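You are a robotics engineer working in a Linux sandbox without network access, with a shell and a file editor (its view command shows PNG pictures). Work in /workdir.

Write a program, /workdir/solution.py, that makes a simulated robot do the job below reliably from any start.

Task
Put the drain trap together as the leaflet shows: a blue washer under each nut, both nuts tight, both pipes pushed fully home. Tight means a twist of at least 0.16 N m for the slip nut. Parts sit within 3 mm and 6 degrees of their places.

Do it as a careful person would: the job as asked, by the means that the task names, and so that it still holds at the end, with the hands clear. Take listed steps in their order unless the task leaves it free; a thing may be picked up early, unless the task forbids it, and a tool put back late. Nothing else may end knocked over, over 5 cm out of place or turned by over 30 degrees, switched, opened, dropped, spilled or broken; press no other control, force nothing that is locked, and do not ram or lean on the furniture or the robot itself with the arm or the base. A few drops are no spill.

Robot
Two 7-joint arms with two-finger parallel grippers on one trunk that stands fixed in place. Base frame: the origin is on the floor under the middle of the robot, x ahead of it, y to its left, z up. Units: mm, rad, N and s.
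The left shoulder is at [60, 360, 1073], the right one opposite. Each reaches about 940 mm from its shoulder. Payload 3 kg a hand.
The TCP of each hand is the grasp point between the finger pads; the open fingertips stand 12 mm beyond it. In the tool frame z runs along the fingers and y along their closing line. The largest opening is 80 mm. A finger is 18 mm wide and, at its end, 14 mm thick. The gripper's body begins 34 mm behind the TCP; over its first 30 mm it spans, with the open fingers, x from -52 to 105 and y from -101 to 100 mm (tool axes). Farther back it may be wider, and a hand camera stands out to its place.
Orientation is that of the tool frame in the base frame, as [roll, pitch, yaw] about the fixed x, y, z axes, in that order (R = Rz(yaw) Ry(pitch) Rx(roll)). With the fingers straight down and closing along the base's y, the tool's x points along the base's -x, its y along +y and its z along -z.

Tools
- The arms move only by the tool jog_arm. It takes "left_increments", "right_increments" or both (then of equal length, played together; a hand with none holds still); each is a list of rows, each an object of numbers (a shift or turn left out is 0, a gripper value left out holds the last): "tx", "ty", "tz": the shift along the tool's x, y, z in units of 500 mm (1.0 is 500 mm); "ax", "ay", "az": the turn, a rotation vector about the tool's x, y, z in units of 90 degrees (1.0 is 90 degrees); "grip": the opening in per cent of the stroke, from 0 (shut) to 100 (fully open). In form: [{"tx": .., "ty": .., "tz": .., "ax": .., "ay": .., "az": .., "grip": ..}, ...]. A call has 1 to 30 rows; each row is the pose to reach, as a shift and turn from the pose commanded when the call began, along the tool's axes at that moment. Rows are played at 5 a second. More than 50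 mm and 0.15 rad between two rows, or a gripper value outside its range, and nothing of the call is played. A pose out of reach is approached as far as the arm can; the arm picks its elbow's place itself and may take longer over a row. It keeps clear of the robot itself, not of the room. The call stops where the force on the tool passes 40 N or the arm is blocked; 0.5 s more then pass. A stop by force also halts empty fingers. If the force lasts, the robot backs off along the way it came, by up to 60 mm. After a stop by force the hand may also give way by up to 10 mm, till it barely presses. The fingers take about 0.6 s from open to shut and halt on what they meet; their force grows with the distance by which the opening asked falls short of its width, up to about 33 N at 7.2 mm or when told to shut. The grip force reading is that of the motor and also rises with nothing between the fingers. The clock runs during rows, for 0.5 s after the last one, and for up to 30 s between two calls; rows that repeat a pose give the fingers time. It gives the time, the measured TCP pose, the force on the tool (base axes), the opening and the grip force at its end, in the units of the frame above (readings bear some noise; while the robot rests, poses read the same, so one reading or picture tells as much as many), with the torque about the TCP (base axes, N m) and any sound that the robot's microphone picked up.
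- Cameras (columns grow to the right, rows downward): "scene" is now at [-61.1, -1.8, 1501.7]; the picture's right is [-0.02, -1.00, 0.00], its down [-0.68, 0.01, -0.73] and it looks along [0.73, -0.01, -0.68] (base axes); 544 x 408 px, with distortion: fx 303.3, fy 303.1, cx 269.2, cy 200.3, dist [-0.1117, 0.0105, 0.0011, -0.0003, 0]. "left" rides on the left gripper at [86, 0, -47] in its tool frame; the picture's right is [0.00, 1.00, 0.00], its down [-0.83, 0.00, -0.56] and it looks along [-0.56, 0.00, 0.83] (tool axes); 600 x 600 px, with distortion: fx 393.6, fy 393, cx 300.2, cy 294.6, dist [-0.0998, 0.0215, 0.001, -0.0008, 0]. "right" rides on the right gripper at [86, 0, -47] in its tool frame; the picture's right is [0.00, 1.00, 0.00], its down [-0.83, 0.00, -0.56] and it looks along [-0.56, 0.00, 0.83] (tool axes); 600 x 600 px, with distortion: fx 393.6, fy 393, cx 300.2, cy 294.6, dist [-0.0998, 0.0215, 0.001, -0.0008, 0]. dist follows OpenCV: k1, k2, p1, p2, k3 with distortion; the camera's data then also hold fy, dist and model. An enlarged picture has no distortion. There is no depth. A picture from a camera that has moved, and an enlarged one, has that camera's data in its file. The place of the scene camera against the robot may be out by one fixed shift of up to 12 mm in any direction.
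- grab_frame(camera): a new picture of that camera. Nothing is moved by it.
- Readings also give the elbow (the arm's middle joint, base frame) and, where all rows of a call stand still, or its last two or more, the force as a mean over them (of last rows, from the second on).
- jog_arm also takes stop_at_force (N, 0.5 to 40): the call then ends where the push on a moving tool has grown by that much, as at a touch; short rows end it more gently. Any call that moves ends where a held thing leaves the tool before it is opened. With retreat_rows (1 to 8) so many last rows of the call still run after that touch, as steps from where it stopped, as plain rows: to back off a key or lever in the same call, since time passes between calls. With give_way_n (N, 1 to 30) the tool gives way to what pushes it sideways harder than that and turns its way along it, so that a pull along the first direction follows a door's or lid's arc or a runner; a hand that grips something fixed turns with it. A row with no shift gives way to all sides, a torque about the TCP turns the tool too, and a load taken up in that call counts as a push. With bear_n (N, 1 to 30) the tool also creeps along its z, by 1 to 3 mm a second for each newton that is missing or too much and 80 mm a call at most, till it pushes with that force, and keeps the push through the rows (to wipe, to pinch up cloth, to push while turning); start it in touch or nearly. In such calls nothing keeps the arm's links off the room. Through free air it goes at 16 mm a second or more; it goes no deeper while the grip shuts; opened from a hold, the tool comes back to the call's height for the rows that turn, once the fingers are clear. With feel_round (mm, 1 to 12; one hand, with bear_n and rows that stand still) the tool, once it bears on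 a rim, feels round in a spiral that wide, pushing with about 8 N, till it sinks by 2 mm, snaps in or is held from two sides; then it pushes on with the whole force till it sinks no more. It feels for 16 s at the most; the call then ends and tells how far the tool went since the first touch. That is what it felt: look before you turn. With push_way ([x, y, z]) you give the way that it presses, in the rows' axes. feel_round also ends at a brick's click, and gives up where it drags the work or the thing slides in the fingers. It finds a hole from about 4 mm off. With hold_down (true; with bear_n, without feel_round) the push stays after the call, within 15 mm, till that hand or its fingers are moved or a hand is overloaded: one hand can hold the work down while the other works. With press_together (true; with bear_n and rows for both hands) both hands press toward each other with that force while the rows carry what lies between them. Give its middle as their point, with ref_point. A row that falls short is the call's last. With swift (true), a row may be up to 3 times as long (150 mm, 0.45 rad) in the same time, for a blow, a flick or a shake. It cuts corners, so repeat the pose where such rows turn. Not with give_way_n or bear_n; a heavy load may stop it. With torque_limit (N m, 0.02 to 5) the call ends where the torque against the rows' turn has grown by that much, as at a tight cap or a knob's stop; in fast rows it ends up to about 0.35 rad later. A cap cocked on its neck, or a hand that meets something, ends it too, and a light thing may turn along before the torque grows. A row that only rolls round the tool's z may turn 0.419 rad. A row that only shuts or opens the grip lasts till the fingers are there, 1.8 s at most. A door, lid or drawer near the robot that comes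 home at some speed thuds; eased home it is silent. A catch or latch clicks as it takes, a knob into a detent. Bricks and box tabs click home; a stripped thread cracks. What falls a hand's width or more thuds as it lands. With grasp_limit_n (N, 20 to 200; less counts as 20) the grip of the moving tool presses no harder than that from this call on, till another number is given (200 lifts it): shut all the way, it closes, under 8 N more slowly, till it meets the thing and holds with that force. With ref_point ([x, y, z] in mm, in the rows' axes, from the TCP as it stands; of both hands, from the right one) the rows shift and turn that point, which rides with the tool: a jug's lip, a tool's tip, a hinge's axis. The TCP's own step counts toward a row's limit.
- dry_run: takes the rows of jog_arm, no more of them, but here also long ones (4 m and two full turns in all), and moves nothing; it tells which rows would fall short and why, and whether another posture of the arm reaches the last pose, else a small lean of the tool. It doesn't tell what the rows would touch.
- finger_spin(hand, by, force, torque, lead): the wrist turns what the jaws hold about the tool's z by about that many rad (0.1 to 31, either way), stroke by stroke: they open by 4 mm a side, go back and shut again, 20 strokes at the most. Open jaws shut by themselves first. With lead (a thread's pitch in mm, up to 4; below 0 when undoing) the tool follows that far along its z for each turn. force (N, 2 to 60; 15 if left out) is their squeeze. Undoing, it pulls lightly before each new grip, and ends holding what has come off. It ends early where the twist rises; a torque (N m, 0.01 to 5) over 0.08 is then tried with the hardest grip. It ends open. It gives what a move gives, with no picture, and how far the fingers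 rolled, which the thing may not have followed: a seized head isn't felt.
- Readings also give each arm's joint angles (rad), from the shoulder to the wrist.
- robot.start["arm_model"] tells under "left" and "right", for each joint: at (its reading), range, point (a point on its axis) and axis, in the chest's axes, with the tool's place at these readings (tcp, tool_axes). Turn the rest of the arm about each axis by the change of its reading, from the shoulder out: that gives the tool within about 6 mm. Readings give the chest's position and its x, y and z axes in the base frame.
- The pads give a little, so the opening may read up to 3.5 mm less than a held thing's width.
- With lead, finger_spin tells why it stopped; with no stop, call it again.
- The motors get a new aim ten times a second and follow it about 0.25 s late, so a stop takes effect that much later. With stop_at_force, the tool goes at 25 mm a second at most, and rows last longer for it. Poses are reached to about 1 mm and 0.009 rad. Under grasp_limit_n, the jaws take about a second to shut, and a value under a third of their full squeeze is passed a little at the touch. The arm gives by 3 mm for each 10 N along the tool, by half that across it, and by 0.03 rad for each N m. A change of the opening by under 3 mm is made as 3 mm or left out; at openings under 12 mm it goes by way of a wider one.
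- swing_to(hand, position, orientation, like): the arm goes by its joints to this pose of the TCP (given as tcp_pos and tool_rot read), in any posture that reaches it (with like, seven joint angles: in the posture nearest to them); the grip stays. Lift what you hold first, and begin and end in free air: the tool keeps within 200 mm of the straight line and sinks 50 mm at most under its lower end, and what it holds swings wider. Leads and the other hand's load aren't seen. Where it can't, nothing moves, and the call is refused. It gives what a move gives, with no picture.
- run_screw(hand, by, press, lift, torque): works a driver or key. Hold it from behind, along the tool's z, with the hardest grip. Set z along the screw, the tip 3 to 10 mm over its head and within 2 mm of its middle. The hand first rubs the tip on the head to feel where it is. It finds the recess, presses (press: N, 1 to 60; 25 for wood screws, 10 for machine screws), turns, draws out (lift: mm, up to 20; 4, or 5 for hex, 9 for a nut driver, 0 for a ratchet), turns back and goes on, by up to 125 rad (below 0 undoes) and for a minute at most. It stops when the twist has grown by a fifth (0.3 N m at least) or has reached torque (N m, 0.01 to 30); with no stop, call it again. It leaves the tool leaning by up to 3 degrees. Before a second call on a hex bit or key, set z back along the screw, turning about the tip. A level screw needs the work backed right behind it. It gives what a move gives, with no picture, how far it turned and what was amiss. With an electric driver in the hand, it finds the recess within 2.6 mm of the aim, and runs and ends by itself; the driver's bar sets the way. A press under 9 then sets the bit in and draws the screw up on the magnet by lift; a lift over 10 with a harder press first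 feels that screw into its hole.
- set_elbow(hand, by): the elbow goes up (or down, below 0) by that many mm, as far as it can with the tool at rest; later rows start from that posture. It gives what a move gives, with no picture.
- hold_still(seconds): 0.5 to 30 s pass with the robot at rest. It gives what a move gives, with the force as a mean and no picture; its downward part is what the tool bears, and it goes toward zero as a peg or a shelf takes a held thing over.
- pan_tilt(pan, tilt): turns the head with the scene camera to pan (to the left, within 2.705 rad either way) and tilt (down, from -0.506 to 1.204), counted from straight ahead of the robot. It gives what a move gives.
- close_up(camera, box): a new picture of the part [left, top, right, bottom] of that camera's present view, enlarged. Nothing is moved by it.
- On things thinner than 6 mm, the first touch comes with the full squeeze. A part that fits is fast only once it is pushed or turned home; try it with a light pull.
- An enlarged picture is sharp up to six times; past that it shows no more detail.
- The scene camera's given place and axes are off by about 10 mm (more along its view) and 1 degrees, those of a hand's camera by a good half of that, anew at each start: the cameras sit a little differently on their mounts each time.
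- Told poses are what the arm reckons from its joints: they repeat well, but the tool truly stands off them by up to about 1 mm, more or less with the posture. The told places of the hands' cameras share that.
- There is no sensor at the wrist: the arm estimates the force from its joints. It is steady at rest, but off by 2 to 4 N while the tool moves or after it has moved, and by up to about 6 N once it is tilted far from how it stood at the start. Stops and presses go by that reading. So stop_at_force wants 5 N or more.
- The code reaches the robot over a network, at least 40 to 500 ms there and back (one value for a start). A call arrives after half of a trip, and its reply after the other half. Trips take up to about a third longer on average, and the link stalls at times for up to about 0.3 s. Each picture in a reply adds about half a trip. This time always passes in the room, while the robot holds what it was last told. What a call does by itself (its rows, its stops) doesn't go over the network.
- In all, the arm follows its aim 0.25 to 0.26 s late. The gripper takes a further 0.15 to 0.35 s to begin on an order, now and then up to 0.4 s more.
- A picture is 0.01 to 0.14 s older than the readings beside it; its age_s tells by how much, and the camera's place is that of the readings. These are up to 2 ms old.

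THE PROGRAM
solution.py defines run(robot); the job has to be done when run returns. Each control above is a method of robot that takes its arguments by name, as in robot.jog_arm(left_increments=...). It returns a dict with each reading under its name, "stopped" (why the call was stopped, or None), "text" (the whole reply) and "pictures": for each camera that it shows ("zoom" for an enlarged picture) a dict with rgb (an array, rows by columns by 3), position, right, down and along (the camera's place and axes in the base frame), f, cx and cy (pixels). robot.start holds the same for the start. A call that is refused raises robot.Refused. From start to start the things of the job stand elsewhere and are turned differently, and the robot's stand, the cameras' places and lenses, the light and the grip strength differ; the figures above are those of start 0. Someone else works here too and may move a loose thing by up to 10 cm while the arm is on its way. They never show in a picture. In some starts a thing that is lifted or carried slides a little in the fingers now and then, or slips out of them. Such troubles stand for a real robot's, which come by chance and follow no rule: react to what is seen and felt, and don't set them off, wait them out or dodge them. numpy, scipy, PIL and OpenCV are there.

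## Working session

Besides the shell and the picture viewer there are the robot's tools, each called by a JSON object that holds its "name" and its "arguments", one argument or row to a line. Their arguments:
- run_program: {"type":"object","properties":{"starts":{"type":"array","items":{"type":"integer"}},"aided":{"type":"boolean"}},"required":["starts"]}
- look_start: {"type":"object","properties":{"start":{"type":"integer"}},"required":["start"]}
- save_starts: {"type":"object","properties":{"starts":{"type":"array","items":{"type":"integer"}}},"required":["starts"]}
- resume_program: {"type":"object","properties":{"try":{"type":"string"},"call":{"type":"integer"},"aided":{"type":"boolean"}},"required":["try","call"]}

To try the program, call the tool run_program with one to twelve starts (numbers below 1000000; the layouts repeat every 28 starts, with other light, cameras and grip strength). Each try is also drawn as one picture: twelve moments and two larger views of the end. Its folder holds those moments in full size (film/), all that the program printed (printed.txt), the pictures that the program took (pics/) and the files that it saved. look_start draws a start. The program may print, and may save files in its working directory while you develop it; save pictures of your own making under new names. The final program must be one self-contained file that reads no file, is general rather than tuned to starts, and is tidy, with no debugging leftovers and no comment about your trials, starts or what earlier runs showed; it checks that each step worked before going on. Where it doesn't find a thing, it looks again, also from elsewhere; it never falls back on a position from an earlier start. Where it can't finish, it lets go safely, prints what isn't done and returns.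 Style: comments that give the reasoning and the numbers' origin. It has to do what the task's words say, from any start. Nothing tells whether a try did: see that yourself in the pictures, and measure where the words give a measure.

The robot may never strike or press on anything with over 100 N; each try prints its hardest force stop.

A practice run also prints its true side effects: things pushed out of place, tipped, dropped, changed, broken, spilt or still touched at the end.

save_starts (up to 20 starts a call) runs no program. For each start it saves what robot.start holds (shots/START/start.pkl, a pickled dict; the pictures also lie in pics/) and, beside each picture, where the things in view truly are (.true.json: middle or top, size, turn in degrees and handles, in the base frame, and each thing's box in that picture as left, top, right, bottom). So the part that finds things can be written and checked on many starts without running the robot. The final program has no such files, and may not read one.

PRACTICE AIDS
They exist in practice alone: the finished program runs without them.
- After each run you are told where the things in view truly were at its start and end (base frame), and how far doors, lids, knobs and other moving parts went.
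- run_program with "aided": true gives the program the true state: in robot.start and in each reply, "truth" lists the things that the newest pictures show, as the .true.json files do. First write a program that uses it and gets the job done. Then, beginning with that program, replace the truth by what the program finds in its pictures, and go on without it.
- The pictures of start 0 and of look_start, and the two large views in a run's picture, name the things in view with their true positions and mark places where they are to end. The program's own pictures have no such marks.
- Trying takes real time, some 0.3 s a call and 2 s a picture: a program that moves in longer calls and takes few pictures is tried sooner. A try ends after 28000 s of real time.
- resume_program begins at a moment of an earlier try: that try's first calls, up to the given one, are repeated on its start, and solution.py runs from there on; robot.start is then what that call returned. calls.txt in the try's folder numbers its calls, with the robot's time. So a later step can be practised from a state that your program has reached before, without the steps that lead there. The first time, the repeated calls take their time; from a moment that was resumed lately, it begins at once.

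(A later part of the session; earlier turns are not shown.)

```bash
cd /workdir/dev && cat p5_plan.py
```

```text
# ---------------------------------------------------------------------------
# The scene as it is believed to be, and planning in it
# ---------------------------------------------------------------------------


class Part:
    def __init__(self, kind, frame):
        self.kind, self.frame = kind, frame

    @property
    def middle(self):
        return carry(self.frame, self.kind.middle)

    def distance(self, points):
        return self.kind.distance(carry(inverse(self.frame), points))

    def solid(self, points):
        return self.kind.solid(carry(inverse(self.frame), points))


def placed(edges, frame):
    return np.concatenate([carry(frame, edges[:, :1]), edges[:, 1:3] @ frame[:3, :3].T, edges[:, 3:]], 1)


def outline(parts, others):
    """The edge model of some parts as one body, in the first one's frame, less what others hide."""
    def model(eye):
        eye, rows = carry(parts[0].frame, eye), []
        for part in parts:
            edges = placed(part.kind.edges(carry(inverse(part.frame), eye)), part.frame)
            for other in others:
                if other is not part and np.linalg.norm(other.middle - part.middle) < 160:
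                    edges = unhidden(edges, eye, other.solid)
            rows.append(edges)
        return placed(np.concatenate(rows), inverse(parts[0].frame))
    return model


# Points on the hand's surface in the tool frame, from the robot's data and from pictures of it.
PAD = np.array([p for p in grid(span(8.8, 0.8), [0], np.arange(-5, 12.1, 0.5)) if abs(p[0]) + p[2] < 18.7])
PAD_MIDDLE = 3.4
FINGER = np.r_[grid([-6.6, 6.6], [0, 14.3], [12]), grid([-8.8, 0, 8.8], [0, 14.3], [-5, 9.5]),
               grid([-11, 0, 11], [26.3], [-21, -30])]
HAND = np.r_[grid([-22, 0, 22], span(100, 20), [-34]), grid([-31, 31], span(100, 20), [-60, -80, -100]),
             grid([75, 105], [-13, 13], [-34, -65]), grid([52], [-13, 13], [-62]),  # the camera and its strut
             grid([-37, -52], [-15, 15], [-35, -72]),
             np.concatenate([r * spokes(16) + z * Z for r, z in ((45, -105), (60, -130), (60, -160))])]
WRIST_RADIUS = 65.0


def finger_points(opening):
    one = FINGER + Y * opening / 2
    return np.r_[one, one * [1, -1, 1]]


class Scene:
    def __init__(self, bench):
        self.bench, self.loose = bench, []
        # Each mouth, with what has been fitted to it so far.
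        self.stacks = {which: [Part(MOUTH, bench @ mouth_frame(which))] for which in MOUTH_HEIGHTS}

    @property
    def fitted(self):
        return self.stacks["low"] + self.stacks["high"]

    @property
    def parts(self):
        return self.loose + self.fitted

    def base(self, kind, which):
        """What a part is fitted to. The tailpiece has some play, so for the red washer it counts alone."""
        stack = self.stacks[which]
        return [part for part in stack if part.kind is TAILPIECE] if kind is RED_WASHER else stack

    def seat(self, kind, which):
        """Where a part belongs in the finished trap."""
        if kind is RED_WASHER:
            frames = [part.frame for part in self.base(kind, which)] + [self.seat(TAILPIECE, which)]
            return frames[0] @ pose((TAILPIECE.height - SPIGOT) * Z)
        depth = {BLUE_WASHER: RECESS, NUT: NUT_SEATS}.get(kind, SOCKET)
        return self.stacks[which][0].frame @ pose(-depth * Z, about(Z, -90))  # the outlet points away

    def when_due(self, ring):
        """The scene around a ring when its turn comes: the red washer's comes when both pipes are in."""
        scene = copy.copy(self)
        scene.loose = [part for part in self.loose if part is not ring]
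        if ring.kind is RED_WASHER:
            scene.loose, scene.stacks = [], {which: self.stacks[which] + [Part(kind, self.seat(kind, which))]
                                             for kind, which in ((ELBOW, "low"), (TAILPIECE, "high"))}
        return scene

    def over_floor(self, points):
        """Distance to what things lie on: table, board and the two pairs of rails."""
        p = carry(inverse(self.bench), points)
        p[..., 1] = abs(p[..., 1])
        return np.minimum.reduce([p[..., 2] + BOARD_THICKNESS, box_distance(p, (-200, -260, -50), (100, 260, 0)),
                                  box_distance(p, (-157, 96, 0), (-93, 124, RAIL_HEIGHT))])

    def from_trap(self, points, spared=()):
        """Distance to the cradle, the two pegs beside it, the bend and what is fitted to it."""
        p = carry(inverse(self.bench), points)
        found = [box_distance(p, (-34, -82, 0), (34, 82, 64)), box_distance(p, (-25, -82, 0), (25, 82, 80)),
                 cylinder_distance(p - (20, 200, 0), 16, 0, 32), cylinder_distance(p - (20, -160, 0), 16, 0, 32)]
        found += [cylinder_distance(p - mouth_frame(which)[:3, 3], MOUTH.radius, -100, -16) for which in self.stacks]
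        return np.minimum.reduce(found + [part.distance(points) for part in self.fitted if part not in spared])

    def distance(self, points, spared=()):
        """Distance to all but the floor. The leaflet stands 130 mm or more behind the bend, leaning back."""
        leaflet = (carry(inverse(self.bench), points) - 130 * X) @ [-0.94, 0, 0.34]
        return np.minimum.reduce([leaflet, self.from_trap(points, spared)]
                                 + [part.distance(points) for part in self.loose if part not in spared])

    def room(self, arm, tools, opening, spared=()):
        """For each pose, how many mm the hand has to spare beyond the doubt in the models.

        The fingers may touch the spared parts, and come right down to the floor.
        """
        def at(points):
            return np.array([carry(tool, points) for tool in tools])

        def free(points):
            return np.minimum(self.over_floor(points), self.distance(points))

        fingers, wrists = at(finger_points(opening)), np.array([arm.wrist(tool) for tool in tools])
        floor = self.over_floor(fingers).min(1)
        return np.minimum.reduce([np.where(floor > 0, np.inf, floor), self.distance(fingers, spared).min(1) - 1.5,
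                                  free(at(HAND)).min(1) - 3, free(wrists) - WRIST_RADIUS])

    def way(self, arm, end, opening, load=None):
        """The lowest clear way to a pose: up, across and down. load: points of a held part (tool frame)."""
        below = finger_points(opening) if load is None else np.r_[finger_points(opening), load]

        def room(tools):
            tools = [arm.drawn_in(tool) for tool in tools]
            points = np.array([carry(tool, below) for tool in tools])
            return min(self.room(arm, tools, opening).min(), self.distance(points).min(), self.over_floor(points).min())

        def in_the_open(tool):
            """The nearest pose on the same level that has nothing above it; the outlet overhangs."""
            for shift in [0 * X] + [far * way for far in (25, 50, 80, 120) for way in spokes(12)]:
                out = shifted(tool, shift)
                if (arm.reaches(out, 0) or not shift.any()) and room(arm.route([out, shifted(out, 180 * Z)], tool, step=20)) > 2:
                    return out
            return tool

        first, last = in_the_open(arm.aim), in_the_open(end)
        for level in min(first[2, 3], last[2, 3]) + np.arange(0, 400, 20):
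            a, b = (shifted(tool, Z * max(level - tool[2, 3], 0)) for tool in (first, last))
            if room([a] + arm.line(a, b, 12, 5)) > 15:
                tools = arm.route([first, a, b], step=35) + arm.route([last, end], b, step=18)  # arrive slowly
                return [arm.drawn_in(tool) for tool in tools[:-1]] + [end]
        raise Trouble(f"the {arm.hand} hand has no clear way")


PLAY = 8.0    # how much wider than a part the fingers open to let go of it
HOVER = 50.0  # from this far over a grasp, the hand's camera has the part in the middle of its picture


def over(tool, height=HOVER):
    """The pose from which the fingers come down round a part without brushing it."""
    closing = tool[:3, 1]
    return shifted(tool, height * unit(Z - (Z @ closing) * closing))


def ring_hold(lean, lowest, band):
    """The tool in a ring's frame: the pads end at the height lowest, and meet the band with their middle."""
    axes = attitude(0, lean)
    pad = PAD @ axes.T
    rise = lowest - pad[:, 2].min()
    meeting = (pad[:, 2] + rise >= band[0]) & (pad[:, 2] + rise <= band[1])
    return pose([-pad[meeting, 0].mean(), 0, rise], axes)


def pipe_hold(point, axes):
    return pose(point - PAD_MIDDLE * axes[:, 2], axes)


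def holds(kind):
    """The ways to hold a part, as (the tool in the part's frame, a cost).

    The mouths lie at the limit of an upright hand's reach. Leaning about the
    closing line gains reach and leaves the grip as it is.
    """
    leans = range(-40, 41, 5)
    if kind is BLUE_WASHER:  # it has to stand out under the fingertips to enter its recess
        return [(ring_hold(lean, 1.5, (2, 6)), (lean / 12) ** 2) for lean in leans]
    if kind is RED_WASHER:
        return [(ring_hold(lean, 6, (SPIGOT, 13)), (lean / 15) ** 2) for lean in leans]
    if kind is NUT:  # held high, the hand passes over the other mouth
        return [(ring_hold(lean, lowest, (0, 18)), (lean / 15) ** 2 + lowest / 6)
                for lean in leans for lowest in (4, 7, 10)]
    if kind is TAILPIECE:  # just under the flange; the steep leans are for one that lies
        return [(pipe_hold(85 * Z, attitude(0, lean)), (lean / 25 - 0.6) ** 2) for lean in range(-80, 81, 10)]
    # With the camera low beyond the outlet, it sees the elbow's lower end and the mouth.
    return [(pipe_hold(np.array([60, 0, ELBOW.level]), about(X, tilt) @ attitude(180, lean)),
             abs(lean - 25) / 10 + abs(tilt) / 15) for lean in (15, 25, 35) for tilt in range(-70, 71, 10)]


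def spun(frame):
    return [frame @ pose(axes=about(Z, spin)) for spin in range(0, 360, 10)]


def stances(kind, frame):
    """The poses that count as the same for a part."""
    return spun(frame) if kind.symmetric else [frame]


def costs(scene, arm, tools, opening, spared, rise=HOVER):
    """How awkward it is to come down to each of these poses; infinite where it can't be done."""
    result = np.full(len(tools), np.inf)
    near = [i for i, tool in enumerate(tools) if tool[2, 2] < -0.1 and arm.reaches(tool) and arm.reaches(over(tool, rise))]
    if near:
        steps = [over(tools[i], height) for i in near for height in range(0, 160, 25)]
        for i, rooms in zip(near, scene.room(arm, steps, opening, spared).reshape(len(near), -1)):
            room, roofed = rooms[:3].min(), rooms.min() < 2  # under a roof the hand has to come in from the side
            if room > 0:
                slack = min(arm.slack(tools[i]), arm.slack(over(tools[i], rise)))
                twist = arm.yaw(tools[i]) - arm.bearing(tools[i][:3, 3])
                result[i] = (max(12 - room, 0) / 5) ** 2 + (max(30 - slack, 0) / 15) ** 2 + (twist / 80) ** 2 + 2 * roofed
    return result


def grasps(scene, arms, parts, which):
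    """Grasps that suit both where a part lies and where it goes, best first.

    Each is (cost, part, arm, the tool there, the tool at the mouth, opening).
    """
    kind, found = parts[0].kind, []
    for hold, cost in sorted(holds(kind), key=lambda entry: entry[1]):
        if found and cost > found[0][0] + 1:
            break
        for arm in arms:
            goals = [frame @ hold for frame in stances(kind, scene.seat(kind, which))]
            there = costs(scene, arm, goals, kind.width + PLAY, scene.stacks[which], ENTRY[kind] + 40)
            there, goal = there.min(), goals[there.argmin()]
            for part in parts if there < np.inf else []:
                tools = [frame @ hold for frame in stances(kind, part.frame)]
                # A part that lies on a mouth is taken from there as it was put there, with the fingers at the rim.
                spared = [part] + [other for other in scene.fitted if other.distance(part.middle) < 12]
                for opening, extra in ((kind.width + 2 * PLAY, 0), (kind.width + PLAY, 1)):
                    totals = cost + there + extra + costs(scene, arm, tools, opening, spared)
                    found += [(totals[i], part, arm, tools[i], goal, opening) for i in np.flatnonzero(totals < np.inf)]
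        found.sort(key=lambda entry: entry[0])
    return found


def strokes(scene, arms, which):
    """Ways to turn a nut, best first: (cost, arm, hold, spin at a stroke's start, degrees in a stroke)."""
    found = []
    for arm in arms:
        for hold, cost in holds(NUT):
            tools = [frame @ hold for frame in stances(NUT, scene.seat(NUT, which))]
            each = costs(scene, arm, tools, NUT.width + PLAY, scene.stacks[which], NUT_SEATS)
            for steps in (4, 6, 9, 12):
                worst = np.max([np.roll(each, i) for i in range(steps + 1)], 0)
                if worst.min() < np.inf:
                    found.append((cost + worst.min() + 30 / steps, arm, hold, 10 * worst.argmin(), 10 * steps))
    return sorted(found, key=lambda entry: entry[0])


def rake_pose(scene, arm, pipe, hold, ring, shift):
    """The best pose of the tool in which a held pipe can draw a ring along by the shift, or None.

    The pipe stands aslant, so that the lowest part of its rim dips into the
    ring's hole until it spans the hole, or nearly its own width.
    """
    chord = np.sqrt(PIPE_END ** 2 - min(ring.kind.bore, PIPE_END - 1.5) ** 2)  # from the pipe's axis
    hole, along, found = ring.middle + Z * ring.kind.height / 2, np.linspace(0, 1, 8)[:, None] * shift, []
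    for heading, slant in grid(range(0, 360, 20), (20, 30, 40, 50)):
        axes = about(Z, heading) @ about(Y, slant)
        frames = spun(pose(hole - chord * axes[:, 0], axes))
        each = costs(scene, arm, [frame @ hold for frame in frames], pipe.width, [], 25)
        for i in np.flatnonzero(each < np.inf):
            tools = [shifted(frames[i] @ hold, step) for step in along]
            skin = carry(frames[i], pipe.skin) + along[:, None]
            room = min(scene.room(arm, tools, pipe.width).min(), scene.distance(skin, [ring]).min())
            if room > 3 and scene.over_floor(skin).min() > 3 and arm.reaches(tools[-1]):
                found.append((each[i] + abs(slant - 30) / 20 + 20 / room, tools[0]))
    return min(found, key=lambda entry: entry[0])[1] if found else None
```

```bash
cd /workdir/dev && sed -n 1,330p p6_job.py
```

```text
# ---------------------------------------------------------------------------
# The job
# ---------------------------------------------------------------------------

# The leaflet's steps. Of a pair the low mouth goes first, while the hand still clears the high one.
# The elbow turns freely in its mouth, so its direction is checked when all else is done.
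STEPS = [("fit", BLUE_WASHER, "low"), ("fit", BLUE_WASHER, "high"),
         ("fit", NUT, "low"), ("tighten", NUT, "low"), ("fit", NUT, "high"), ("tighten", NUT, "high"),
         ("fit", TAILPIECE, "high"), ("fit", ELBOW, "low"), ("fit", RED_WASHER, "high"), ("align", ELBOW, "low")]
ATTEMPTS = 7
TOUCH = 7.0  # N: just over the force reading's error in motion
PUSH = 11.0  # N: with the stop's delay about 15, and a pipe begins to slide in the fingers at 25
TWIST = 0.4  # N m: the 0.16 that is asked for, and room for the reading's error of 0.2


class Load:
    """A part in a hand. hold is the tool's pose in the part's frame."""

    def __init__(self, part, arm):
        self.part, self.kind, self.arm = part, part.kind, arm
        self.origin, self.taken = part.frame, arm.aim
        self.hold = inverse(part.frame) @ arm.tool

    @property
    def skin(self):
        return carry(inverse(self.hold), self.kind.skin)

    @property
    def held(self):
        return abs(self.arm.opening - (self.kind.width - 1.5)) < 3  # the pads give by about 1.5 mm


def level(part):
    """One picture gives a tilt to a degree or two; a part with under five lies flat."""
    axis = part.frame[:3, 2]
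    if part.kind.symmetric and abs(axis[2]) > 0.996:
        part.frame = turned(part.frame, bringing(axis, np.sign(axis[2]) * Z), part.middle)


class Job:
    def __init__(self, robot):
        readings = dict(robot.start)
        self.robot, self.arms = robot, [Arm(robot, readings, hand) for hand in HANDS]
        self.scene, self.load, self.todo = None, None, list(STEPS)

    # Getting about

    def park(self, arm):
        aside = pose(arm.shoulder + [400, 70 * arm.side, 40], DOWN)
        if gap(arm.aim, aside)[0] > 20:
            arm.move(*self.scene.way(arm, aside, STROKE), opening=STROKE)

    def make_room(self, arm, tool):
        """The other arm steps aside, unless it is two hands' widths away."""
        other = self.arms[arm is self.arms[0]]
        if min(arm.side * (end[1, 3] - other.aim[1, 3]) for end in (arm.aim, tool)) < 390 or self.load:
            self.park(other)

    def can_reach(self, arm, *tools):
        for tool in tools:
            self.make_room(arm, tool)
        return arm.can_follow(*tools)

    def travel(self, arm, tool, opening=None):
        self.make_room(arm, tool)
        skin = self.load.skin if self.load else None
        arm.move(*self.scene.way(arm, tool, max(opening or 0, arm.opening), skin), opening=opening)

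    def rise(self, arm, height=HOVER):
        arm.move(arm.drawn_in(over(arm.aim, height)), step=13)

    # Looking

    def first_look(self):
        """Calibrate the cameras and find the bend, from well above anything on a table."""
        shots = {arm: [(self.robot.start["pictures"][arm.hand], arm.tool, arm.opening)] for arm in self.arms}
        for ahead, aside, yaw in ((620, 230, 15), (700, 330, 50), (620, 170, -10), (740, 400, 80)):
            views = []
            for arm in sorted(self.arms, key=lambda arm: arm.side * arm.aim[1, 3]):
                arm.move(pose([ahead, aside * arm.side, 1140], attitude(-yaw * arm.side)), opening=STROKE)
            for arm in self.arms:
                shots[arm].append((arm.picture(), arm.tool, arm.opening))
                arm.calibrate([picture for picture, _, _ in shots[arm]])
                views += [arm.view(*shot) for shot in shots[arm][1:]]
            bench = find_bench(views) if len(views) > 2 else None
            if bench is not None:
                self.scene = Scene(bench)
                return views
        raise Trouble("the trap bend was not found")

    def survey(self, views=()):
        """Find the parts that are still loose, looking from more and more places until all are found."""
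        views, wanted = list(views), [kind for action, kind, _ in self.todo if action == "fit"]
        places = [(-170, 200, 380, 15), (-30, 290, 340, 70), (-150, 60, 330, 0), (0, 150, 330, 90),
                  (-150, 330, 380, -20), (-300, 200, 380, 0)]
        for ahead, aside, above, yaw in places[bool(views):] if wanted else []:
            for arm in sorted(self.arms, key=lambda arm: -arm.aim[0, 3]):
                place = carry(self.scene.bench, [ahead, aside * arm.side, above])
                self.travel(arm, arm.drawn_in(pose(place, attitude(-yaw * arm.side))), STROKE)
                views.append(arm.look())
            if len(views) > 2:
                self.scene.loose = [Part(*found) for found in find_parts(views, self.scene, wanted)]
                if len(self.scene.loose) == len(wanted):
                    break

    def measure(self, views, parts, doubt, tilt):
        """Refit some parts as one body that may be out by doubt (mm) and tilt (degrees). False if it isn't there."""
        kind, before = parts[0].kind, parts[0].frame
        model = outline(parts, self.scene.parts + ([self.load.part] if self.load else []))
        frame = search(views[-1], model, [before], grid(span(doubt, 1), span(doubt, 1), span(2, 2)), 3.0)
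        loose = [2, 2, 2, tilt, tilt, 0 if kind.symmetric else tilt]
        frame, share = fit(views, model, frame, loose, pivot=kind.middle)
        if share > CONFIRMED:
            for part in parts:
                part.frame = frame @ inverse(before) @ part.frame
        return share > CONFIRMED

    def look_at_load(self):
        """Measure the hold anew: a part can slide between the pads, and turn about their closing line."""
        load, kind = self.load, self.load.kind
        view, tool = load.arm.look(), load.arm.tool
        if not load.held:
            raise Trouble(f"the {kind.name} is not in the fingers")
        load.part.frame = before = tool @ inverse(load.hold)
        model, loose = outline([load.part], self.scene.parts), [2, 2, 2, 4, 4, 0 if kind.symmetric else 4]
        frames = [turned(before, about(tool[:3, 1], degrees), tool[:3, 3]) for degrees in span(24, 3)]
        slid = search(view, model, frames, grid(span(12, 1), [0], span(12, 1)) @ tool[:3, :3].T, 3.0)
        frame, share = max((fit([view], model, first, loose, pivot=load.hold[:3, 3]) for first in (before, slid)),
                           key=lambda entry: entry[1])
        if share < 0.7 * CONFIRMED:
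            raise Trouble(f"the {kind.name} is not seen in the fingers")
        load.part.frame, load.hold = frame, inverse(frame) @ tool
        return view

    def seated(self, part, which):
        """Whether a part sits as it should when let go: a nut on top of its thread, the others home."""
        off = inverse(self.scene.seat(part.kind, which)) @ part.frame
        rest = (NUT_SEATS - NUT_RESTS) * (part.kind is NUT)
        # The pipes lean by up to 4 degrees in their mouths. A washer that hangs on its rim leans by nearly 4.
        most = 6 if part.kind in (TAILPIECE, ELBOW) else 2.5
        return angle(off[:3, 2], Z) < most and np.hypot(*off[:2, 3]) < 3 and abs(off[2, 3] - rest) < 2.5

    # Handling

    def pick(self, parts, which):
        """Take up the handiest of some like parts, with a hold that suits the mouth."""
        kind = parts[0].kind
        for part in parts:
            level(part)
        for _, part, arm, tool, goal, opening in grasps(self.scene, self.arms, parts, which)[:40]:
            if self.can_reach(arm, over(tool), tool, over(tool), shifted(goal, (ENTRY[kind] + 20) * Z), goal):
                break
        else:
            raise Trouble(f"no grasp reaches the {kind.name}")
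        hold = inverse(part.frame) @ tool
        self.travel(arm, over(tool), opening)
        for height in (20, None):
            if not self.measure([arm.look()], [part], 6, 4):
                raise Trouble(f"the {kind.name} is no longer where it was seen")
            level(part)
            if height:
                arm.move(over(part.frame @ hold, height), step=10)
        tool = part.frame @ hold
        for _ in range(16):  # on the trap, the fingers have to shut above what the part lies on
            if self.scene.from_trap(carry(tool, finger_points(kind.width - 2))).min() < 1:
                tool = shifted(tool, Z / 4)
        if arm.feel(tool, TOUCH, 5) and gap(arm.tool, tool)[0] > 3:
            raise Trouble(f"the fingers met something beside the {kind.name}")
        arm.grip(kind.width - 14)  # the full squeeze
        self.load = Load(part, arm)
        if not self.load.held:
            raise Trouble(f"the fingers did not close on the {kind.name}")
        self.scene.loose.remove(part)
        self.rise(arm)
        self.look_at_load()

    def release(self):
        load, self.load = self.load, None
        load.part.frame = load.arm.tool @ inverse(load.hold)
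        self.scene.loose.append(load.part)
        for opening in np.minimum(load.kind.width + PLAY * np.array([4, 3, 2, 1]), STROKE):  # a flange may catch
            if self.scene.room(load.arm, [over(load.arm.aim, 3)], opening, [load.part])[0] > 0:
                break
        load.arm.grip(opening)
        self.rise(load.arm)

    def put_back(self):
        """Set the load down where it was taken from."""
        load, arm = self.load, self.load.arm
        tools = [load.taken] + [frame @ load.hold for frame in stances(load.kind, load.origin)]
        each = costs(self.scene, arm, tools, load.kind.width + PLAY, self.scene.fitted)
        tool = tools[np.argmin(np.r_[1e6, each[1:]])]  # as it was taken, if the hold it has now allows nothing else
        self.travel(arm, over(tool))
        arm.feel(shifted(tool, -2 * Z), TOUCH)
        self.release()

    def let_go(self):
        """Whatever went wrong, end with both hands empty and off the work."""
        if self.load and self.load.held:
            self.rise(self.load.arm)
            self.put_back()
        self.load = None
        for arm in self.arms:
            if arm.aim[2, 3] < self.scene.bench[2, 3] + 300:
                arm.grip(min(arm.opening + 10, STROKE))
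                self.rise(arm)

    def lower(self, which):
        """Bring the load over its mouth, line the two up in the same pictures, and lower it until it stops."""
        load, kind, arm, scene = self.load, self.load.kind, self.load.arm, self.scene
        spins = stances(kind, pose())
        each = costs(scene, arm, [scene.seat(kind, which) @ spin @ load.hold for spin in spins],
                     kind.width + PLAY, scene.stacks[which], ENTRY[kind] + 4)
        if each.min() == np.inf:
            raise Trouble(f"the {kind.name} can't be fitted the way it is held")

        def tool(height):
            return shifted(scene.seat(kind, which), height * Z) @ spins[each.argmin()] @ load.hold

        def height(points):
            return (carry(arm.tool, points)[..., 2] - scene.seat(kind, which)[2, 3]).min()

        self.travel(arm, arm.drawn_in(tool(ENTRY[kind] + 40)))
        doubts = 0
        for then in (20, 4):
            view, base = self.look_at_load(), scene.base(kind, which)
            if view.shows(view.project(carry(base[-1].frame, base[-1].kind.skin[-12:]))).mean() > 0.5:
                doubts += not self.measure([view], base, 5, 2 * (kind is RED_WASHER))
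            if doubts == 2:
                raise Trouble(f"the {which} mouth does not look as it should")
            arm.move(arm.drawn_in(tool(ENTRY[kind] + then)), step=10)
        for nudge in [0 * X] + list(1.2 * spokes(5)[[0, 2, 4, 1, 3]]):
            self.look_at_load()
            arm.move(shifted(tool(ENTRY[kind] + 2), nudge), step=5)
            arm.feel(shifted(tool(-12), nudge), PUSH if kind in (TAILPIECE, ELBOW) else TOUCH, 2)
            left = height(inverse(load.hold)[:3, 3])
            if kind in (BLUE_WASHER, RED_WASHER):  # the fingertips stop on the rim, and it drops the rest of the way
                left = min(left, height(finger_points(arm.opening)) - ENTRY[kind])
            if left < 2 + (NUT_SEATS - NUT_RESTS) * (kind is NUT):
                return
            arm.move(shifted(arm.aim, Z * (ENTRY[kind] + 5 - height(inverse(load.hold)[:3, 3]))), step=8)
        raise Trouble(f"the {kind.name} does not go down at the {which} mouth")

    # Parts behind the bend, where no hand can get at them

    def reachable(self, ring, which):
        level(ring)
        return bool(grasps(self.scene.when_due(ring), self.arms, [ring], which))

    def plan_rake(self, ring, which):
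        """The shortest clear pull after which the ring can be grasped, and the tool's pose for it."""
        load, scene = self.load, self.scene.when_due(ring)
        if ring.kind is not RED_WASHER:  # the pipe will go back to its place
            scene.loose.append(Part(load.kind, load.origin))
        skin = carry(ring.frame, ring.kind.skin)
        shifts = grid([0, -25, -60], load.arm.side * np.arange(0, 250, 30), [0]) @ scene.bench[:3, :3].T
        for shift in sorted(shifts, key=np.linalg.norm)[1:]:
            pull = shift + 15 * unit(shift)  # the ring trails the pipe
            if (scene.distance(skin + np.linspace(0.1, 1, 15)[:, None, None] * pull).min() > 3
                    and grasps(scene, self.arms, [Part(ring.kind, shifted(ring.frame, shift))], which)):
                tool = rake_pose(self.scene, load.arm, load.kind, load.hold, ring, pull)
                if tool is not None and load.arm.can_follow(over(tool, 25), tool, shifted(tool, pull)):
                    return tool, pull
        return None, None

    def rake(self, ring, which):
        """Draw a ring into reach with the pipe that is in the hand."""
        load, arm = self.load, self.load.arm
        for _ in range(3):
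            tool, shift = (None, None) if self.reachable(ring, which) else self.plan_rake(ring, which)
            if tool is None:
                return
            pipe = shifted(tool @ inverse(load.hold), -ring.middle)
            self.travel(arm, shifted(tool, 25 * Z))
            self.measure([self.look_at_load()], [ring], 6, 0)
            tool = shifted(pipe, ring.middle) @ load.hold
            arm.move(shifted(tool, 10 * Z), step=8)
            arm.feel(shifted(tool, -Z), TOUCH, 2)
            start = arm.aim
            arm.feel(shifted(start, shift), PUSH, 5)
            along = np.linspace(0, 1.1, 80)[:, None] * (arm.aim - start)[:3, 3]
            arm.move(shifted(arm.aim, 30 * Z), step=10)
            view = self.look_at_load()
            shifts = (along[:, None] + span(9, 1.5)[:, None] * np.cross(Z, unit(shift))).reshape(-1, 3)
            before, ring.frame = ring.frame, search(view, ring.kind.edges, [ring.frame], shifts, 3.0)
            if not self.measure([view], [ring], 3, 0):
                ring.frame = before

    # The steps

    def fit(self, kind, which):
        scene = self.scene
        parts = [part for part in scene.loose if part.kind is kind]
        if not parts:
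            raise Trouble(f"no {kind.name} was found")
        parts = [part for part in parts if scene.base(kind, which)[-1].distance(part.middle) < 25] or parts
        part = next((part for part in parts if self.seated(part, which)), None)
        if part is None:
            if kind in (BLUE_WASHER, NUT) and not any(self.reachable(part, which) for part in parts):
                self.fetch(parts[0], which)
            self.pick(parts, which)
            part, arm = self.load.part, self.load.arm
            for ring in list(scene.loose):
                if kind in (TAILPIECE, ELBOW) and ring.kind is RED_WASHER:
                    self.rake(ring, "high")
            self.lower(which)
            self.release()
            if not self.measure([arm.look()], [part], 3, 4):
                raise Trouble(f"the {kind.name} did not stay at the {which} mouth")
            if not self.seated(part, which):
                raise Askew(f"the {kind.name} does not sit right at the {which} mouth")
        if kind in (BLUE_WASHER, NUT):
            part.frame = shifted(scene.seat(kind, which), Z * (NUT_SEATS - NUT_RESTS) * (kind is NUT))
        scene.loose.remove(part)
        scene.stacks[which].append(part)

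    def fetch(self, ring, which):
        """Borrow the pipe on the ring's side of the bend to rake it out."""
        high = carry(inverse(self.scene.bench), ring.middle)[1] > MOUTH_SPACING / 4
        pipes = [part for part in self.scene.loose if part.kind is (TAILPIECE if high else ELBOW)]
        if pipes:
            self.pick(pipes, "high" if high else "low")
            self.rake(ring, which)
            self.put_back()

    def tighten(self, kind, which):
        """Screw the nut down stroke by stroke, until two fresh grips in a row stall at the twist."""
        scene, nut, travel = self.scene, self.scene.stacks[which][-1], NUT_SEATS - NUT_RESTS

        def tool(spin, height):
```

```bash
cd /workdir/dev && sed -n 331,800p p6_job.py; cat dbg.py; cat lg.sh; cat ed.py
```

```text
            return scene.seat(kind, which) @ pose(height * Z, about(Z, first - spin)) @ hold

        def arc(start, end, pace):
            return [tool(*at) for at in np.linspace(start, end, int(abs(end[0] - start[0]) / pace) + 2)[1:]]

        for _, arm, hold, first, most in strokes(scene, self.arms, which)[:25]:
            if self.can_reach(arm, over(tool(0, travel)), *arc((0, travel), (most, 0), 20)):
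                break
        else:
            raise Trouble(f"no hand can turn the nut at the {which} mouth")
        height = (nut.frame - scene.seat(kind, which))[2, 3]
        self.travel(arm, over(tool(0, height)), kind.width + PLAY)
        for then in (20, 12):
            if not self.measure([arm.look()], scene.stacks[which], 4, 0):
                raise Trouble(f"the nut is not seen on the {which} mouth")
            arm.move(over(tool(0, height), then), step=10)
        arm.feel(tool(0, height), TOUCH, 5)
        fall, spin, stalls = travel / (360 * NUT_TURNS), 0, 0
        left = height / fall
        while stalls < 2 and left > -540:
            # The twist rises within the thread's last 15 degrees; from there on it goes slowly, not to overshoot.
            sweep, pace = (min(most, left - 20), 7.5) if left > 35 else (min(most, 50), 2)
            back = arc((spin, height), (0, height - 0.5), 20)  # that half millimetre presses it onto the thread
            arm.play(arm.rows([arm.aim] + back, kind.width + PLAY) + arm.rows(back[-1:]) + arm.rows(back[-1:], 0),
                     swift=True)
            if abs(arm.opening - kind.width) > 4:
                raise Trouble(f"the fingers did not close on the nut at the {which} mouth")
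            turn = arc((0, height - 0.5), (sweep, max(left - sweep, 0) * fall - 0.5), pace)
            stopped = arm.play(arm.rows(turn), torque_limit=TWIST)
            spin = gap(arm.tool, back[-1])[1]
            stalls = stalls + 1 if stopped and spin < 15 else 0  # the bend's play and the pads' give make up 8
            left -= spin
            height = max(left, 0) * fall
            nut.frame = shifted(scene.seat(kind, which), height * Z)
        arm.grip(kind.width + PLAY)
        self.rise(arm)
        self.measure([arm.look()], [nut], 2, 3)
        height = (nut.frame - scene.seat(kind, which))[2, 3]
        nut.frame = shifted(scene.seat(kind, which), Z * np.clip(height, 0, travel) * (height > 2.5))
        if stalls < 2 or height > 2.5:
            raise Trouble(f"the nut at the {which} mouth is not down and tight")

    def align(self, kind, which):
        """See that the outlet points straight away from the bend, and turn the elbow if it doesn't."""
        scene, elbow = self.scene, self.scene.stacks[which][-1]
        opening = kind.width + 3 * PLAY
        ways = [(cost + costs(scene, arm, [elbow.frame @ hold], opening, [elbow])[0], arm, hold)
                for arm in self.arms for hold, cost in holds(kind)]
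        cost, arm, hold = min(ways, key=lambda entry: entry[0])
        if cost == np.inf:
            raise Trouble("no hand can turn the elbow")
        self.travel(arm, over(elbow.frame @ hold), opening)
        for _ in range(4):
            view, axis = arm.look(), scene.seat(kind, which)[:3, 3]
            swings = [turned(elbow.frame, about(Z, degrees), axis) for degrees in span(30, 1)]
            elbow.frame = search(view, outline([elbow], scene.parts), swings, grid(*3 * [span(1.5, 1.5)]), 3.0)
            if not self.measure([view], [elbow], 2, 4):
                raise Trouble("the elbow is not seen in its mouth")
            outlet = (inverse(scene.seat(kind, which)) @ elbow.frame)[:3, 0]
            swing = np.degrees(np.arctan2(outlet[1], outlet[0]))
            if abs(swing) < 1.2:  # the outlet's end is then within 2 mm of its place
                return
            arm.move(over(elbow.frame @ hold, 30), step=10)
            arm.feel(elbow.frame @ hold, TOUCH, 5)
            arm.grip(kind.width - 4)
            elbow.frame = turned(elbow.frame, about(Z, -swing), axis)
            arm.move(elbow.frame @ hold, step=3)
            arm.grip(opening)
            self.rise(arm)
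        raise Trouble("the elbow does not stay in line")

    def attempt(self, action, kind, which):
        """After a trouble the hands let go and all loose parts are looked for anew."""
        lost = False
        for _ in range(ATTEMPTS):
            try:
                if lost:
                    self.let_go()
                    self.survey()
                return getattr(self, action)(kind, which)
            except (Trouble, self.robot.Refused) as trouble:
                print(trouble)
                lost = not isinstance(trouble, Askew)
        raise Trouble(f"{ATTEMPTS} attempts failed")

    def run(self):
        try:
            self.survey(self.first_look())
            while self.todo:
                self.attempt(*self.todo[0])
                self.todo.pop(0)
        except (Trouble, self.robot.Refused) as trouble:
            print(f"Giving up: {trouble}")
        try:
            if self.scene:
                self.let_go()
                for arm in self.arms:
                    self.park(arm)
        except (Trouble, self.robot.Refused) as trouble:
            print(f"The hands may not be clear: {trouble}")
        for action, kind, which in self.todo:
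            print(f"Not done: {action} the {kind.name} at the {which} mouth")
        if not self.todo:
            print("The trap is together.")


def run(robot):
    Job(robot).run()


# ======================= development only =======================
import pickle, time, traceback, builtins
np.set_printoptions(precision=2, suppress=True, linewidth=220)
_D = dict(n=0, views=[], fits=[], t0=time.time(), truth={})
def note(*a):
    with open('log.txt', 'a') as f: builtins.print(*a, file=f)
def print(*a):
    note('PRINT', *a); builtins.print(*a)
_call = Arm.call
def _logged(self, control, **k):
    try: r = _call(self, control, **k)
    except Exception as e:
        note('REFUSED', control, e); raise
    _D['n'] += 1; h = self.hand; L = self.readings
    if control != 'grab_frame':
        extra = [l[:200] for l in r['text'].split('\n') if not l.startswith(('time', 'left_', 'right_', 'chest', 'head', 'left joints', 'right joints', 'stopped'))]
        who = '/'.join(f.name for f in traceback.extract_stack()[-6:-1] if f.name not in ('play', 'run', '<module>', 'go', '_run'))
        note(' ', _D['n'], L['time'], who, h[0], {a: b for a, b in k.items() if 'incr' not in a} or '', L[h + '_tcp_pos'], 'y%.1f t%.1f' % (self.yaw(self.tool), angle(self.tool[:3, 2], -Z)), 'F', L[h + '_wrist_force'], 'T', L[h + '_wrist_torque'], 'E', L[h + '_elbow'], 'o', L[h + '_opening'], L[h + '_gripper_force'], ('STOP ' + r['stopped'][:120]) if r.get('stopped') else '', extra or '')
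    for t in [t for t in r.get('truth') or [] if 'tilt' in t]:
        key = (t['name'], tuple(t['centre']), t['tilt'], t['yaw'] if 'elbow' in t['name'] else 0)
        if key not in _D['truth']:
            _D['truth'][key] = 1; note('      TRUE', t['name'], t['centre'], 'yaw', t['yaw'], 'tilt', t['tilt'], t['foot_top_z'])
    return r
Arm.call = _logged
_can = Arm.can_follow
def _can_follow(self, *c):
    ok = _can(self, *c)
    if not ok: note('   cannot follow', self.hand, c[-1][:3, 3], 'y%.0f t%.0f' % (self.yaw(c[-1]), angle(c[-1][:3, 2], -Z)), 'slack %.0f' % self.slack(c[-1]), _D.get('dry', '')[:300])
    return ok
Arm.can_follow = _can_follow
_view = Arm.view
def _kept(self, picture, tool, opening):
    v = _view(self, picture, tool, opening); v.id = len(_D['views'])
    p = {k: x for k, x in picture.items() if k != 'rgb'}; p['jpg'] = cv2.imencode('.jpg', picture['rgb'][..., ::-1], [1, 97, cv2.IMWRITE_JPEG_SAMPLING_FACTOR, cv2.IMWRITE_JPEG_SAMPLING_FACTOR_444])[1]
    _D['views'].append((self.hand, p, tool, opening, self.mount, _D['n'])); return v
Arm.view = _kept
_fit = fit
def fit(views, model, frame, loose, *a, **k):
    out = _fit(views, model, frame, loose, *a, **k)
    names = [f.name for f in traceback.extract_stack()]
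    if hasattr(views[0], 'id') and not any(n.startswith('find_') for n in names):
        v = views[-1]; e = model(carry(inverse(out[0]), v.eye)); i = len(_D['fits'])
        _D['fits'].append((v.id, out[0], e.astype('f4'), out[1], _D.get('what')))
        note('    fit', i, 'view', v.id, _D.get('what'), out[0][:3, 3], 'd', out[0][:3, 3] - _D['before'][:3, 3], 'axis', np.degrees(out[0][:2, 2]), 'yaw %.1f' % np.degrees(np.arctan2(out[0][1, 0], out[0][0, 0])), 'share %.2f' % out[1])
    return out
_outline = outline
def outline(parts, others):
    _D['what'] = '+'.join(p.kind.name.replace(' ', '_') for p in parts); _D['before'] = parts[0].frame; return _outline(parts, others)
_find_parts, _find_bench, _find_mount = find_parts, find_bench, find_mount
def find_parts(views, *a):
    t = time.time(); out = _find_parts(views, *a); note('find_parts', [v.id for v in views], '%.0fs' % (time.time() - t))
    for k, f in out: note('    ', k.name, carry(f, k.middle), f[:3, 2])
    return out
def find_bench(views):
    out = _find_bench(views); note('bench', [v.id for v in views], None if out is None else (out[:3, 3], np.degrees(rotation_vector(out)))); return out
def find_mount(p, told, o):
    out = _find_mount(p, told, o); note('mount', out[0][:3, 3] - told[:3, 3], np.degrees(rotation_vector(inverse(told) @ out[0])), '%.2f' % out[1]); return out
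_seated = Job.seated
def _seated2(self, part, which):
    ok = _seated(self, part, which); off = inverse(self.scene.seat(part.kind, which)) @ part.frame
    if np.linalg.norm(off[:3, 3]) < 40: note('SEAT', ok, part.kind.name, which, off[:3, 3], 'tilt %.1f' % angle(off[:3, 2], Z))
    return ok
Job.seated = _seated2
_attempt = Job.attempt
def _attempt2(self, *step):
    note('STEP', _D['n'], step[0], step[1].name, step[2], 'real %.0f' % (time.time() - _D['t0']))
    sc = self.scene
    _D.setdefault('states', {})[_D['n']] = dict(bench=sc.bench, loose=[(p.kind.name, p.frame) for p in sc.loose], stacks={w: [(p.kind.name, p.frame) for p in s] for w, s in sc.stacks.items()},
        todo=[(a, k.name, w) for a, k, w in self.todo], arms=[{k: v for k, v in a.__dict__.items() if k not in ('robot', 'readings')} for a in self.arms])
    pickle.dump(_D['states'], open('states.pkl', 'wb'))
    return _attempt(self, *step)
Job.attempt = _attempt2
_run = run
class _Robot:
    def __init__(s, r): s._r = r
    def __getattr__(s, n): return getattr(s._r, n)
    def dry_run(s, **k):
        _D['n'] += 1
        try: r = s._r.dry_run(**k)
        except Exception as e: _D['dry'] = 'refused ' + str(e); raise
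        _D['dry'] = r['text']; return r
def run(robot):
    try: _run(_Robot(robot))
    except Exception: note(traceback.format_exc()); builtins.print('CRASH', traceback.format_exc()[-300:])
    finally:
        note('END real %.0f cpu %.0f' % (time.time() - _D['t0'], time.process_time()))
        pickle.dump((_D['views'], _D['fits']), open('dbg.pkl', 'wb'))
#!/bin/sh
# lg.sh run from to : compact log
awk "/$2/,/$3/" /workdir/runs/$1/log.txt | sed -e 's/ T \[[^]]*\]//' -e 's/_attempt2\///; s/attempt\///' -e "s/{'stop_at_force': \([0-9.]*\)}/s\1/" -e 's/stopped in row //' -e 's/  */ /g' | cut -c1-${4:-170}
def sub(f,old,new):
    s=open(f).read(); assert s.count(old)==1,(f,old,s.count(old)); open(f,'w').write(s.replace(old,new))
def cut(f,a,b,new):
    s=open(f).read(); i=s.index(a); j=s.index(b,i) if b else len(s); open(f,'w').write(s[:i]+new+s[j:])
```

```bash
cd /workdir/dev && cat tsim.py tplan.py; ls; ls ../runs | tail -15; grep -n "TRUE" ../runs/020_start10/log.txt | tail -20
```

```text
# kinematic rehearsal of the planner: no pictures, no physics
exec(open('tplan.py').read().split("if __name__")[0]); exec(open('p6_job.py').read())
import builtins
LOG=[]
def _play(self,rows,**k):
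    v=np.array([rows[-1][key] for key in ROW_KEYS]); J=self.job
    for r in rows:
        u=np.array([r[key] for key in ROW_KEYS]); t=self.aim@pose(500*u[:3],rotation(np.pi/2*u[3:]))
        h=min(J.scene.distance(carry(t,HAND)).min(),J.scene.over_floor(carry(t,HAND)).min())
        if h<1: LOG.append('HIT %.0f %s'%(h,t[:3,3])); break
        if self.slack(t)<-1: LOG.append('FAR %s'%t[:3,3]); break
    self.aim=self.aim@pose(500*v[:3],rotation(np.pi/2*v[3:]))
    self.readings[self.hand+'_tcp_pos']=self.aim[:3,3]; self.readings[self.hand+'_tool_rot']=Rotation.from_matrix(self.aim[:3,:3]).as_euler('xyz')
    if 'grip' in rows[-1]: self.readings[self.hand+'_opening']=rows[-1]['grip']*.8
Arm.play=_play; Arm.can_follow=lambda *a:True
class V:
    def project(s,p): return p
    def shows(s,p): return np.ones(len(p))
Arm.look=lambda s:V()
def _feel(self,tool,force,step=3):
    import traceback
    who=traceback.extract_stack()[-2].name; L=self.job.load
    if who=='lower': tool=shifted(tool,Z*(12+7*(L.kind is NUT)+1.5*(L.kind is BLUE_WASHER)))
    if who=='rake' and force==PUSH:
        d=(tool-self.aim)[:3,3]; LOG.append('rake %s'%d.round()); self.job.ring.frame=shifted(self.job.ring.frame,d-3*unit(d))
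    self.move(tool); return who=='lower'
Arm.feel=_feel
Load.held=True
def _lal(self):
    L=self.load; L.part.frame=L.arm.tool@inverse(L.hold); L.arm.readings[L.arm.hand+'_opening']=L.kind.width-1; return V()
Job.look_at_load=_lal; Job.measure=lambda *a:True; Job.survey=lambda *a:None
def search(view,model,frames,*a): return frames[len(frames)//2]
_rake=Job.rake
def _rk(self,ring,which): self.ring=ring; return _rake(self,ring,which)
Job.rake=_rk
def _tight(self,kind,which):
    if not strokes(self.scene,self.arms,which): raise Trouble('no strokes')
    self.scene.stacks[which][-1].frame=self.scene.seat(kind,which)
Job.tighten=_tight
_L=Load.__init__
def _li(self,part,arm): _L(self,part,arm); LOG.append(f'{part.kind.name[0]}{arm.hand[0]}y{arm.yaw(arm.tool):.0f}t{angle(arm.tool[:3,2],-Z):.0f}/{angle(self.hold[:3,2],-Z):.0f}')
Load.__init__=_li
def rehearse(s,change=None):
    sc,arms=true_scene(s); t0=time.time(); J=Job(arms[0].robot); J.scene=sc; LOG.clear(); J.robot.Refused=KeyError
    for a in J.arms: a.job=J
    try:
        while J.todo:
            if change: change(J)
            a,k,w=J.todo[0]; getattr(J,a)(k,w); J.todo.pop(0)
    except Trouble as e: LOG.append('FAIL '+str(e))
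    print(s,' '.join(LOG),'%.0fs'%(time.time()-t0),flush=True)
if __name__=='__main__':
    for s in map(int,sys.argv[1:]): rehearse(s)
import sys,time
for f in('p1_core','p2_parts','p3_find','p4_arms','p5_plan','util'): exec(open(f+'.py').read())
NAME={'slip washer':BLUE_WASHER,'slip nut':NUT,'flange washer':RED_WASHER,'flanged tailpiece':TAILPIECE,'outlet elbow':ELBOW}
class R: pass
def true_scene(s):
    L={}
    for c in ('scene','left','right'):
        for t in json.load(open(f'../shots/{s}/pics/000_{c}.true.json'))['things']: L[(t['name'],tuple(t['centre']))]=t
    y0=[15,65,65,15,115,65,-85,65,115,-35,15,15,-35,65,15,15,-85,15,65,115,-85,15,-85,15,115,15,15,65][s]
    sc=Scene(pose([793,y0,758]))
    for t in L.values():
        k=NAME.get(t['name'])
        if k in(None,ELBOW,BLUE_WASHER): continue
        A=about(Y,-t['tilt']) if k is not TAILPIECE else about(X,-t['tilt'])
        sc.loose.append(Part(k,pose(np.array(t['centre'])+[0,0,.3]-A@k.middle,A)))
    sc.loose+=[Part(ELBOW,pose([813,y0-159,758],about(Z,-90)@about(Y,3)))]+[Part(BLUE_WASHER,pose([668,y0+d,766])) for d in(-110,110)]
    r=R(); r.start=pickle.load(open(f'../shots/{s}/start.pkl','rb')); rd=dict(r.start)
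    return sc,[Arm(r,rd,h) for h in HANDS]
if __name__=='__main__':
  for s in map(int,sys.argv[1:]):
    sc,arms=true_scene(s); t0=time.time(); line=f'{s:2d}'
    for kind,which,rise in((BLUE_WASHER,'low',45),(BLUE_WASHER,'high',45),(NUT,'low',55),(NUT,'high',55),(TAILPIECE,'high',75),(ELBOW,'low',75),(RED_WASHER,'high',50)):
        G=[(g[0],p) for p in sc.loose if p.kind is kind for g in [grasps(sc,arms,p,sc.seat(kind,which),sc.stacks[which],rise)] if g]
        if G:
            (c,a,tool,o),p=min(G,key=lambda e:e[0][0]); line+=f' | {a.hand[0]} {c:.0f} y{a.yaw(tool):.0f} l{angle(tool[:3,2],-Z):.0f}'
        else: line+=' | NONE'; p=[p for p in sc.loose if p.kind is kind][0]
        sc.loose.remove(p); p.frame=sc.seat(kind,which); sc.stacks[which].append(p)
        if kind is NUT:
            c,a,h,sp,d=strokes(sc,arms,which)[0]; line+=f' [{a.hand[0]} {c:.0f} y{(sp+90)%360-180} d{d} l{angle(h[:3,2],-Z):.0f} z{h[2,3]:.0f}]'
    print(line,f'{time.time()-t0:.0f}s',flush=True)
b3.py
base.py
bundle2.py
dbg.py
dims.py
e1.py
e2.py
e3.py
e4.py
e5.py
e6.py
e7.py
e8.py
ed.py
finger.pkl
finger2.pkl
fingerba.py
fingerba2.py
lg.sh
mk.sh
p1_core.py
p2_parts.py
p3_find.py
p4_arms.py
p5_plan.py
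p6_job.py
show.py
tfind.py
tplan.py
trake.py
trake2.py
tsim.py
util.py
x_noise.py
019_start7
019_start8
019_start9
020_start10
020_start11
020_start12
020_start13
020_start14
020_start15
020_start18
020_start19
020_start2
020_start20
020_start6
020_start9
253:      TRUE slip nut [793.0, -31.0, 875.0] yaw -94.0 tilt 0 [865.0, 885.0]
259:      TRUE steel brush cup [853.0, -610.0, 782.0] yaw 0.0 tilt 0 [740.0, 825.0]
260:      TRUE small soap bottle [938.0, -615.0, 799.0] yaw -90.0 tilt 0 [740.0, 858.0]
267:      TRUE slip washer [792.0, -31.0, 877.0] yaw -85.0 tilt 0 [873.0, 881.0]
268:      TRUE outlet elbow [813.0, -184.0, 865.0] yaw -90.0 tilt 4 [804.0, 927.0]
269:      TRUE outlet elbow [814.0, -184.0, 865.0] yaw -90.0 tilt 4 [804.0, 927.0]
273:      TRUE outlet elbow [814.0, -185.0, 865.0] yaw -90.0 tilt 4 [803.0, 927.0]
275:      TRUE outlet elbow [813.0, -185.0, 816.0] yaw -90.0 tilt 4 [754.0, 878.0]
297:      TRUE outlet elbow [813.0, -185.0, 864.0] yaw -90.0 tilt 4 [803.0, 926.0]
324:      TRUE outlet elbow [813.0, -186.0, 864.0] yaw -90.0 tilt 3 [803.0, 926.0]
328:      TRUE outlet elbow [813.0, -186.0, 865.0] yaw -90.0 tilt 3 [804.0, 926.0]
330:      TRUE outlet elbow [813.0, -185.0, 865.0] yaw -90.0 tilt 4 [803.0, 927.0]
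353:      TRUE outlet elbow [813.0, -185.0, 864.0] yaw -90.0 tilt 3 [802.0, 925.0]
379:      TRUE outlet elbow [814.0, -185.0, 815.0] yaw -89.0 tilt 3 [753.0, 876.0]
381:      TRUE outlet elbow [813.0, -185.0, 864.0] yaw -89.0 tilt 3 [803.0, 926.0]
408:      TRUE outlet elbow [814.0, -185.0, 865.0] yaw -90.0 tilt 3 [804.0, 927.0]
412:      TRUE outlet elbow [814.0, -186.0, 865.0] yaw -90.0 tilt 4 [804.0, 927.0]
415:      TRUE outlet elbow [814.0, -185.0, 815.0] yaw -90.0 tilt 4 [753.0, 876.0]
437:      TRUE outlet elbow [813.0, -185.0, 865.0] yaw -90.0 tilt 3 [803.0, 926.0]
442:      TRUE outlet elbow [812.0, -185.0, 865.0] yaw -90.0 tilt 4 [803.0, 927.0]
```

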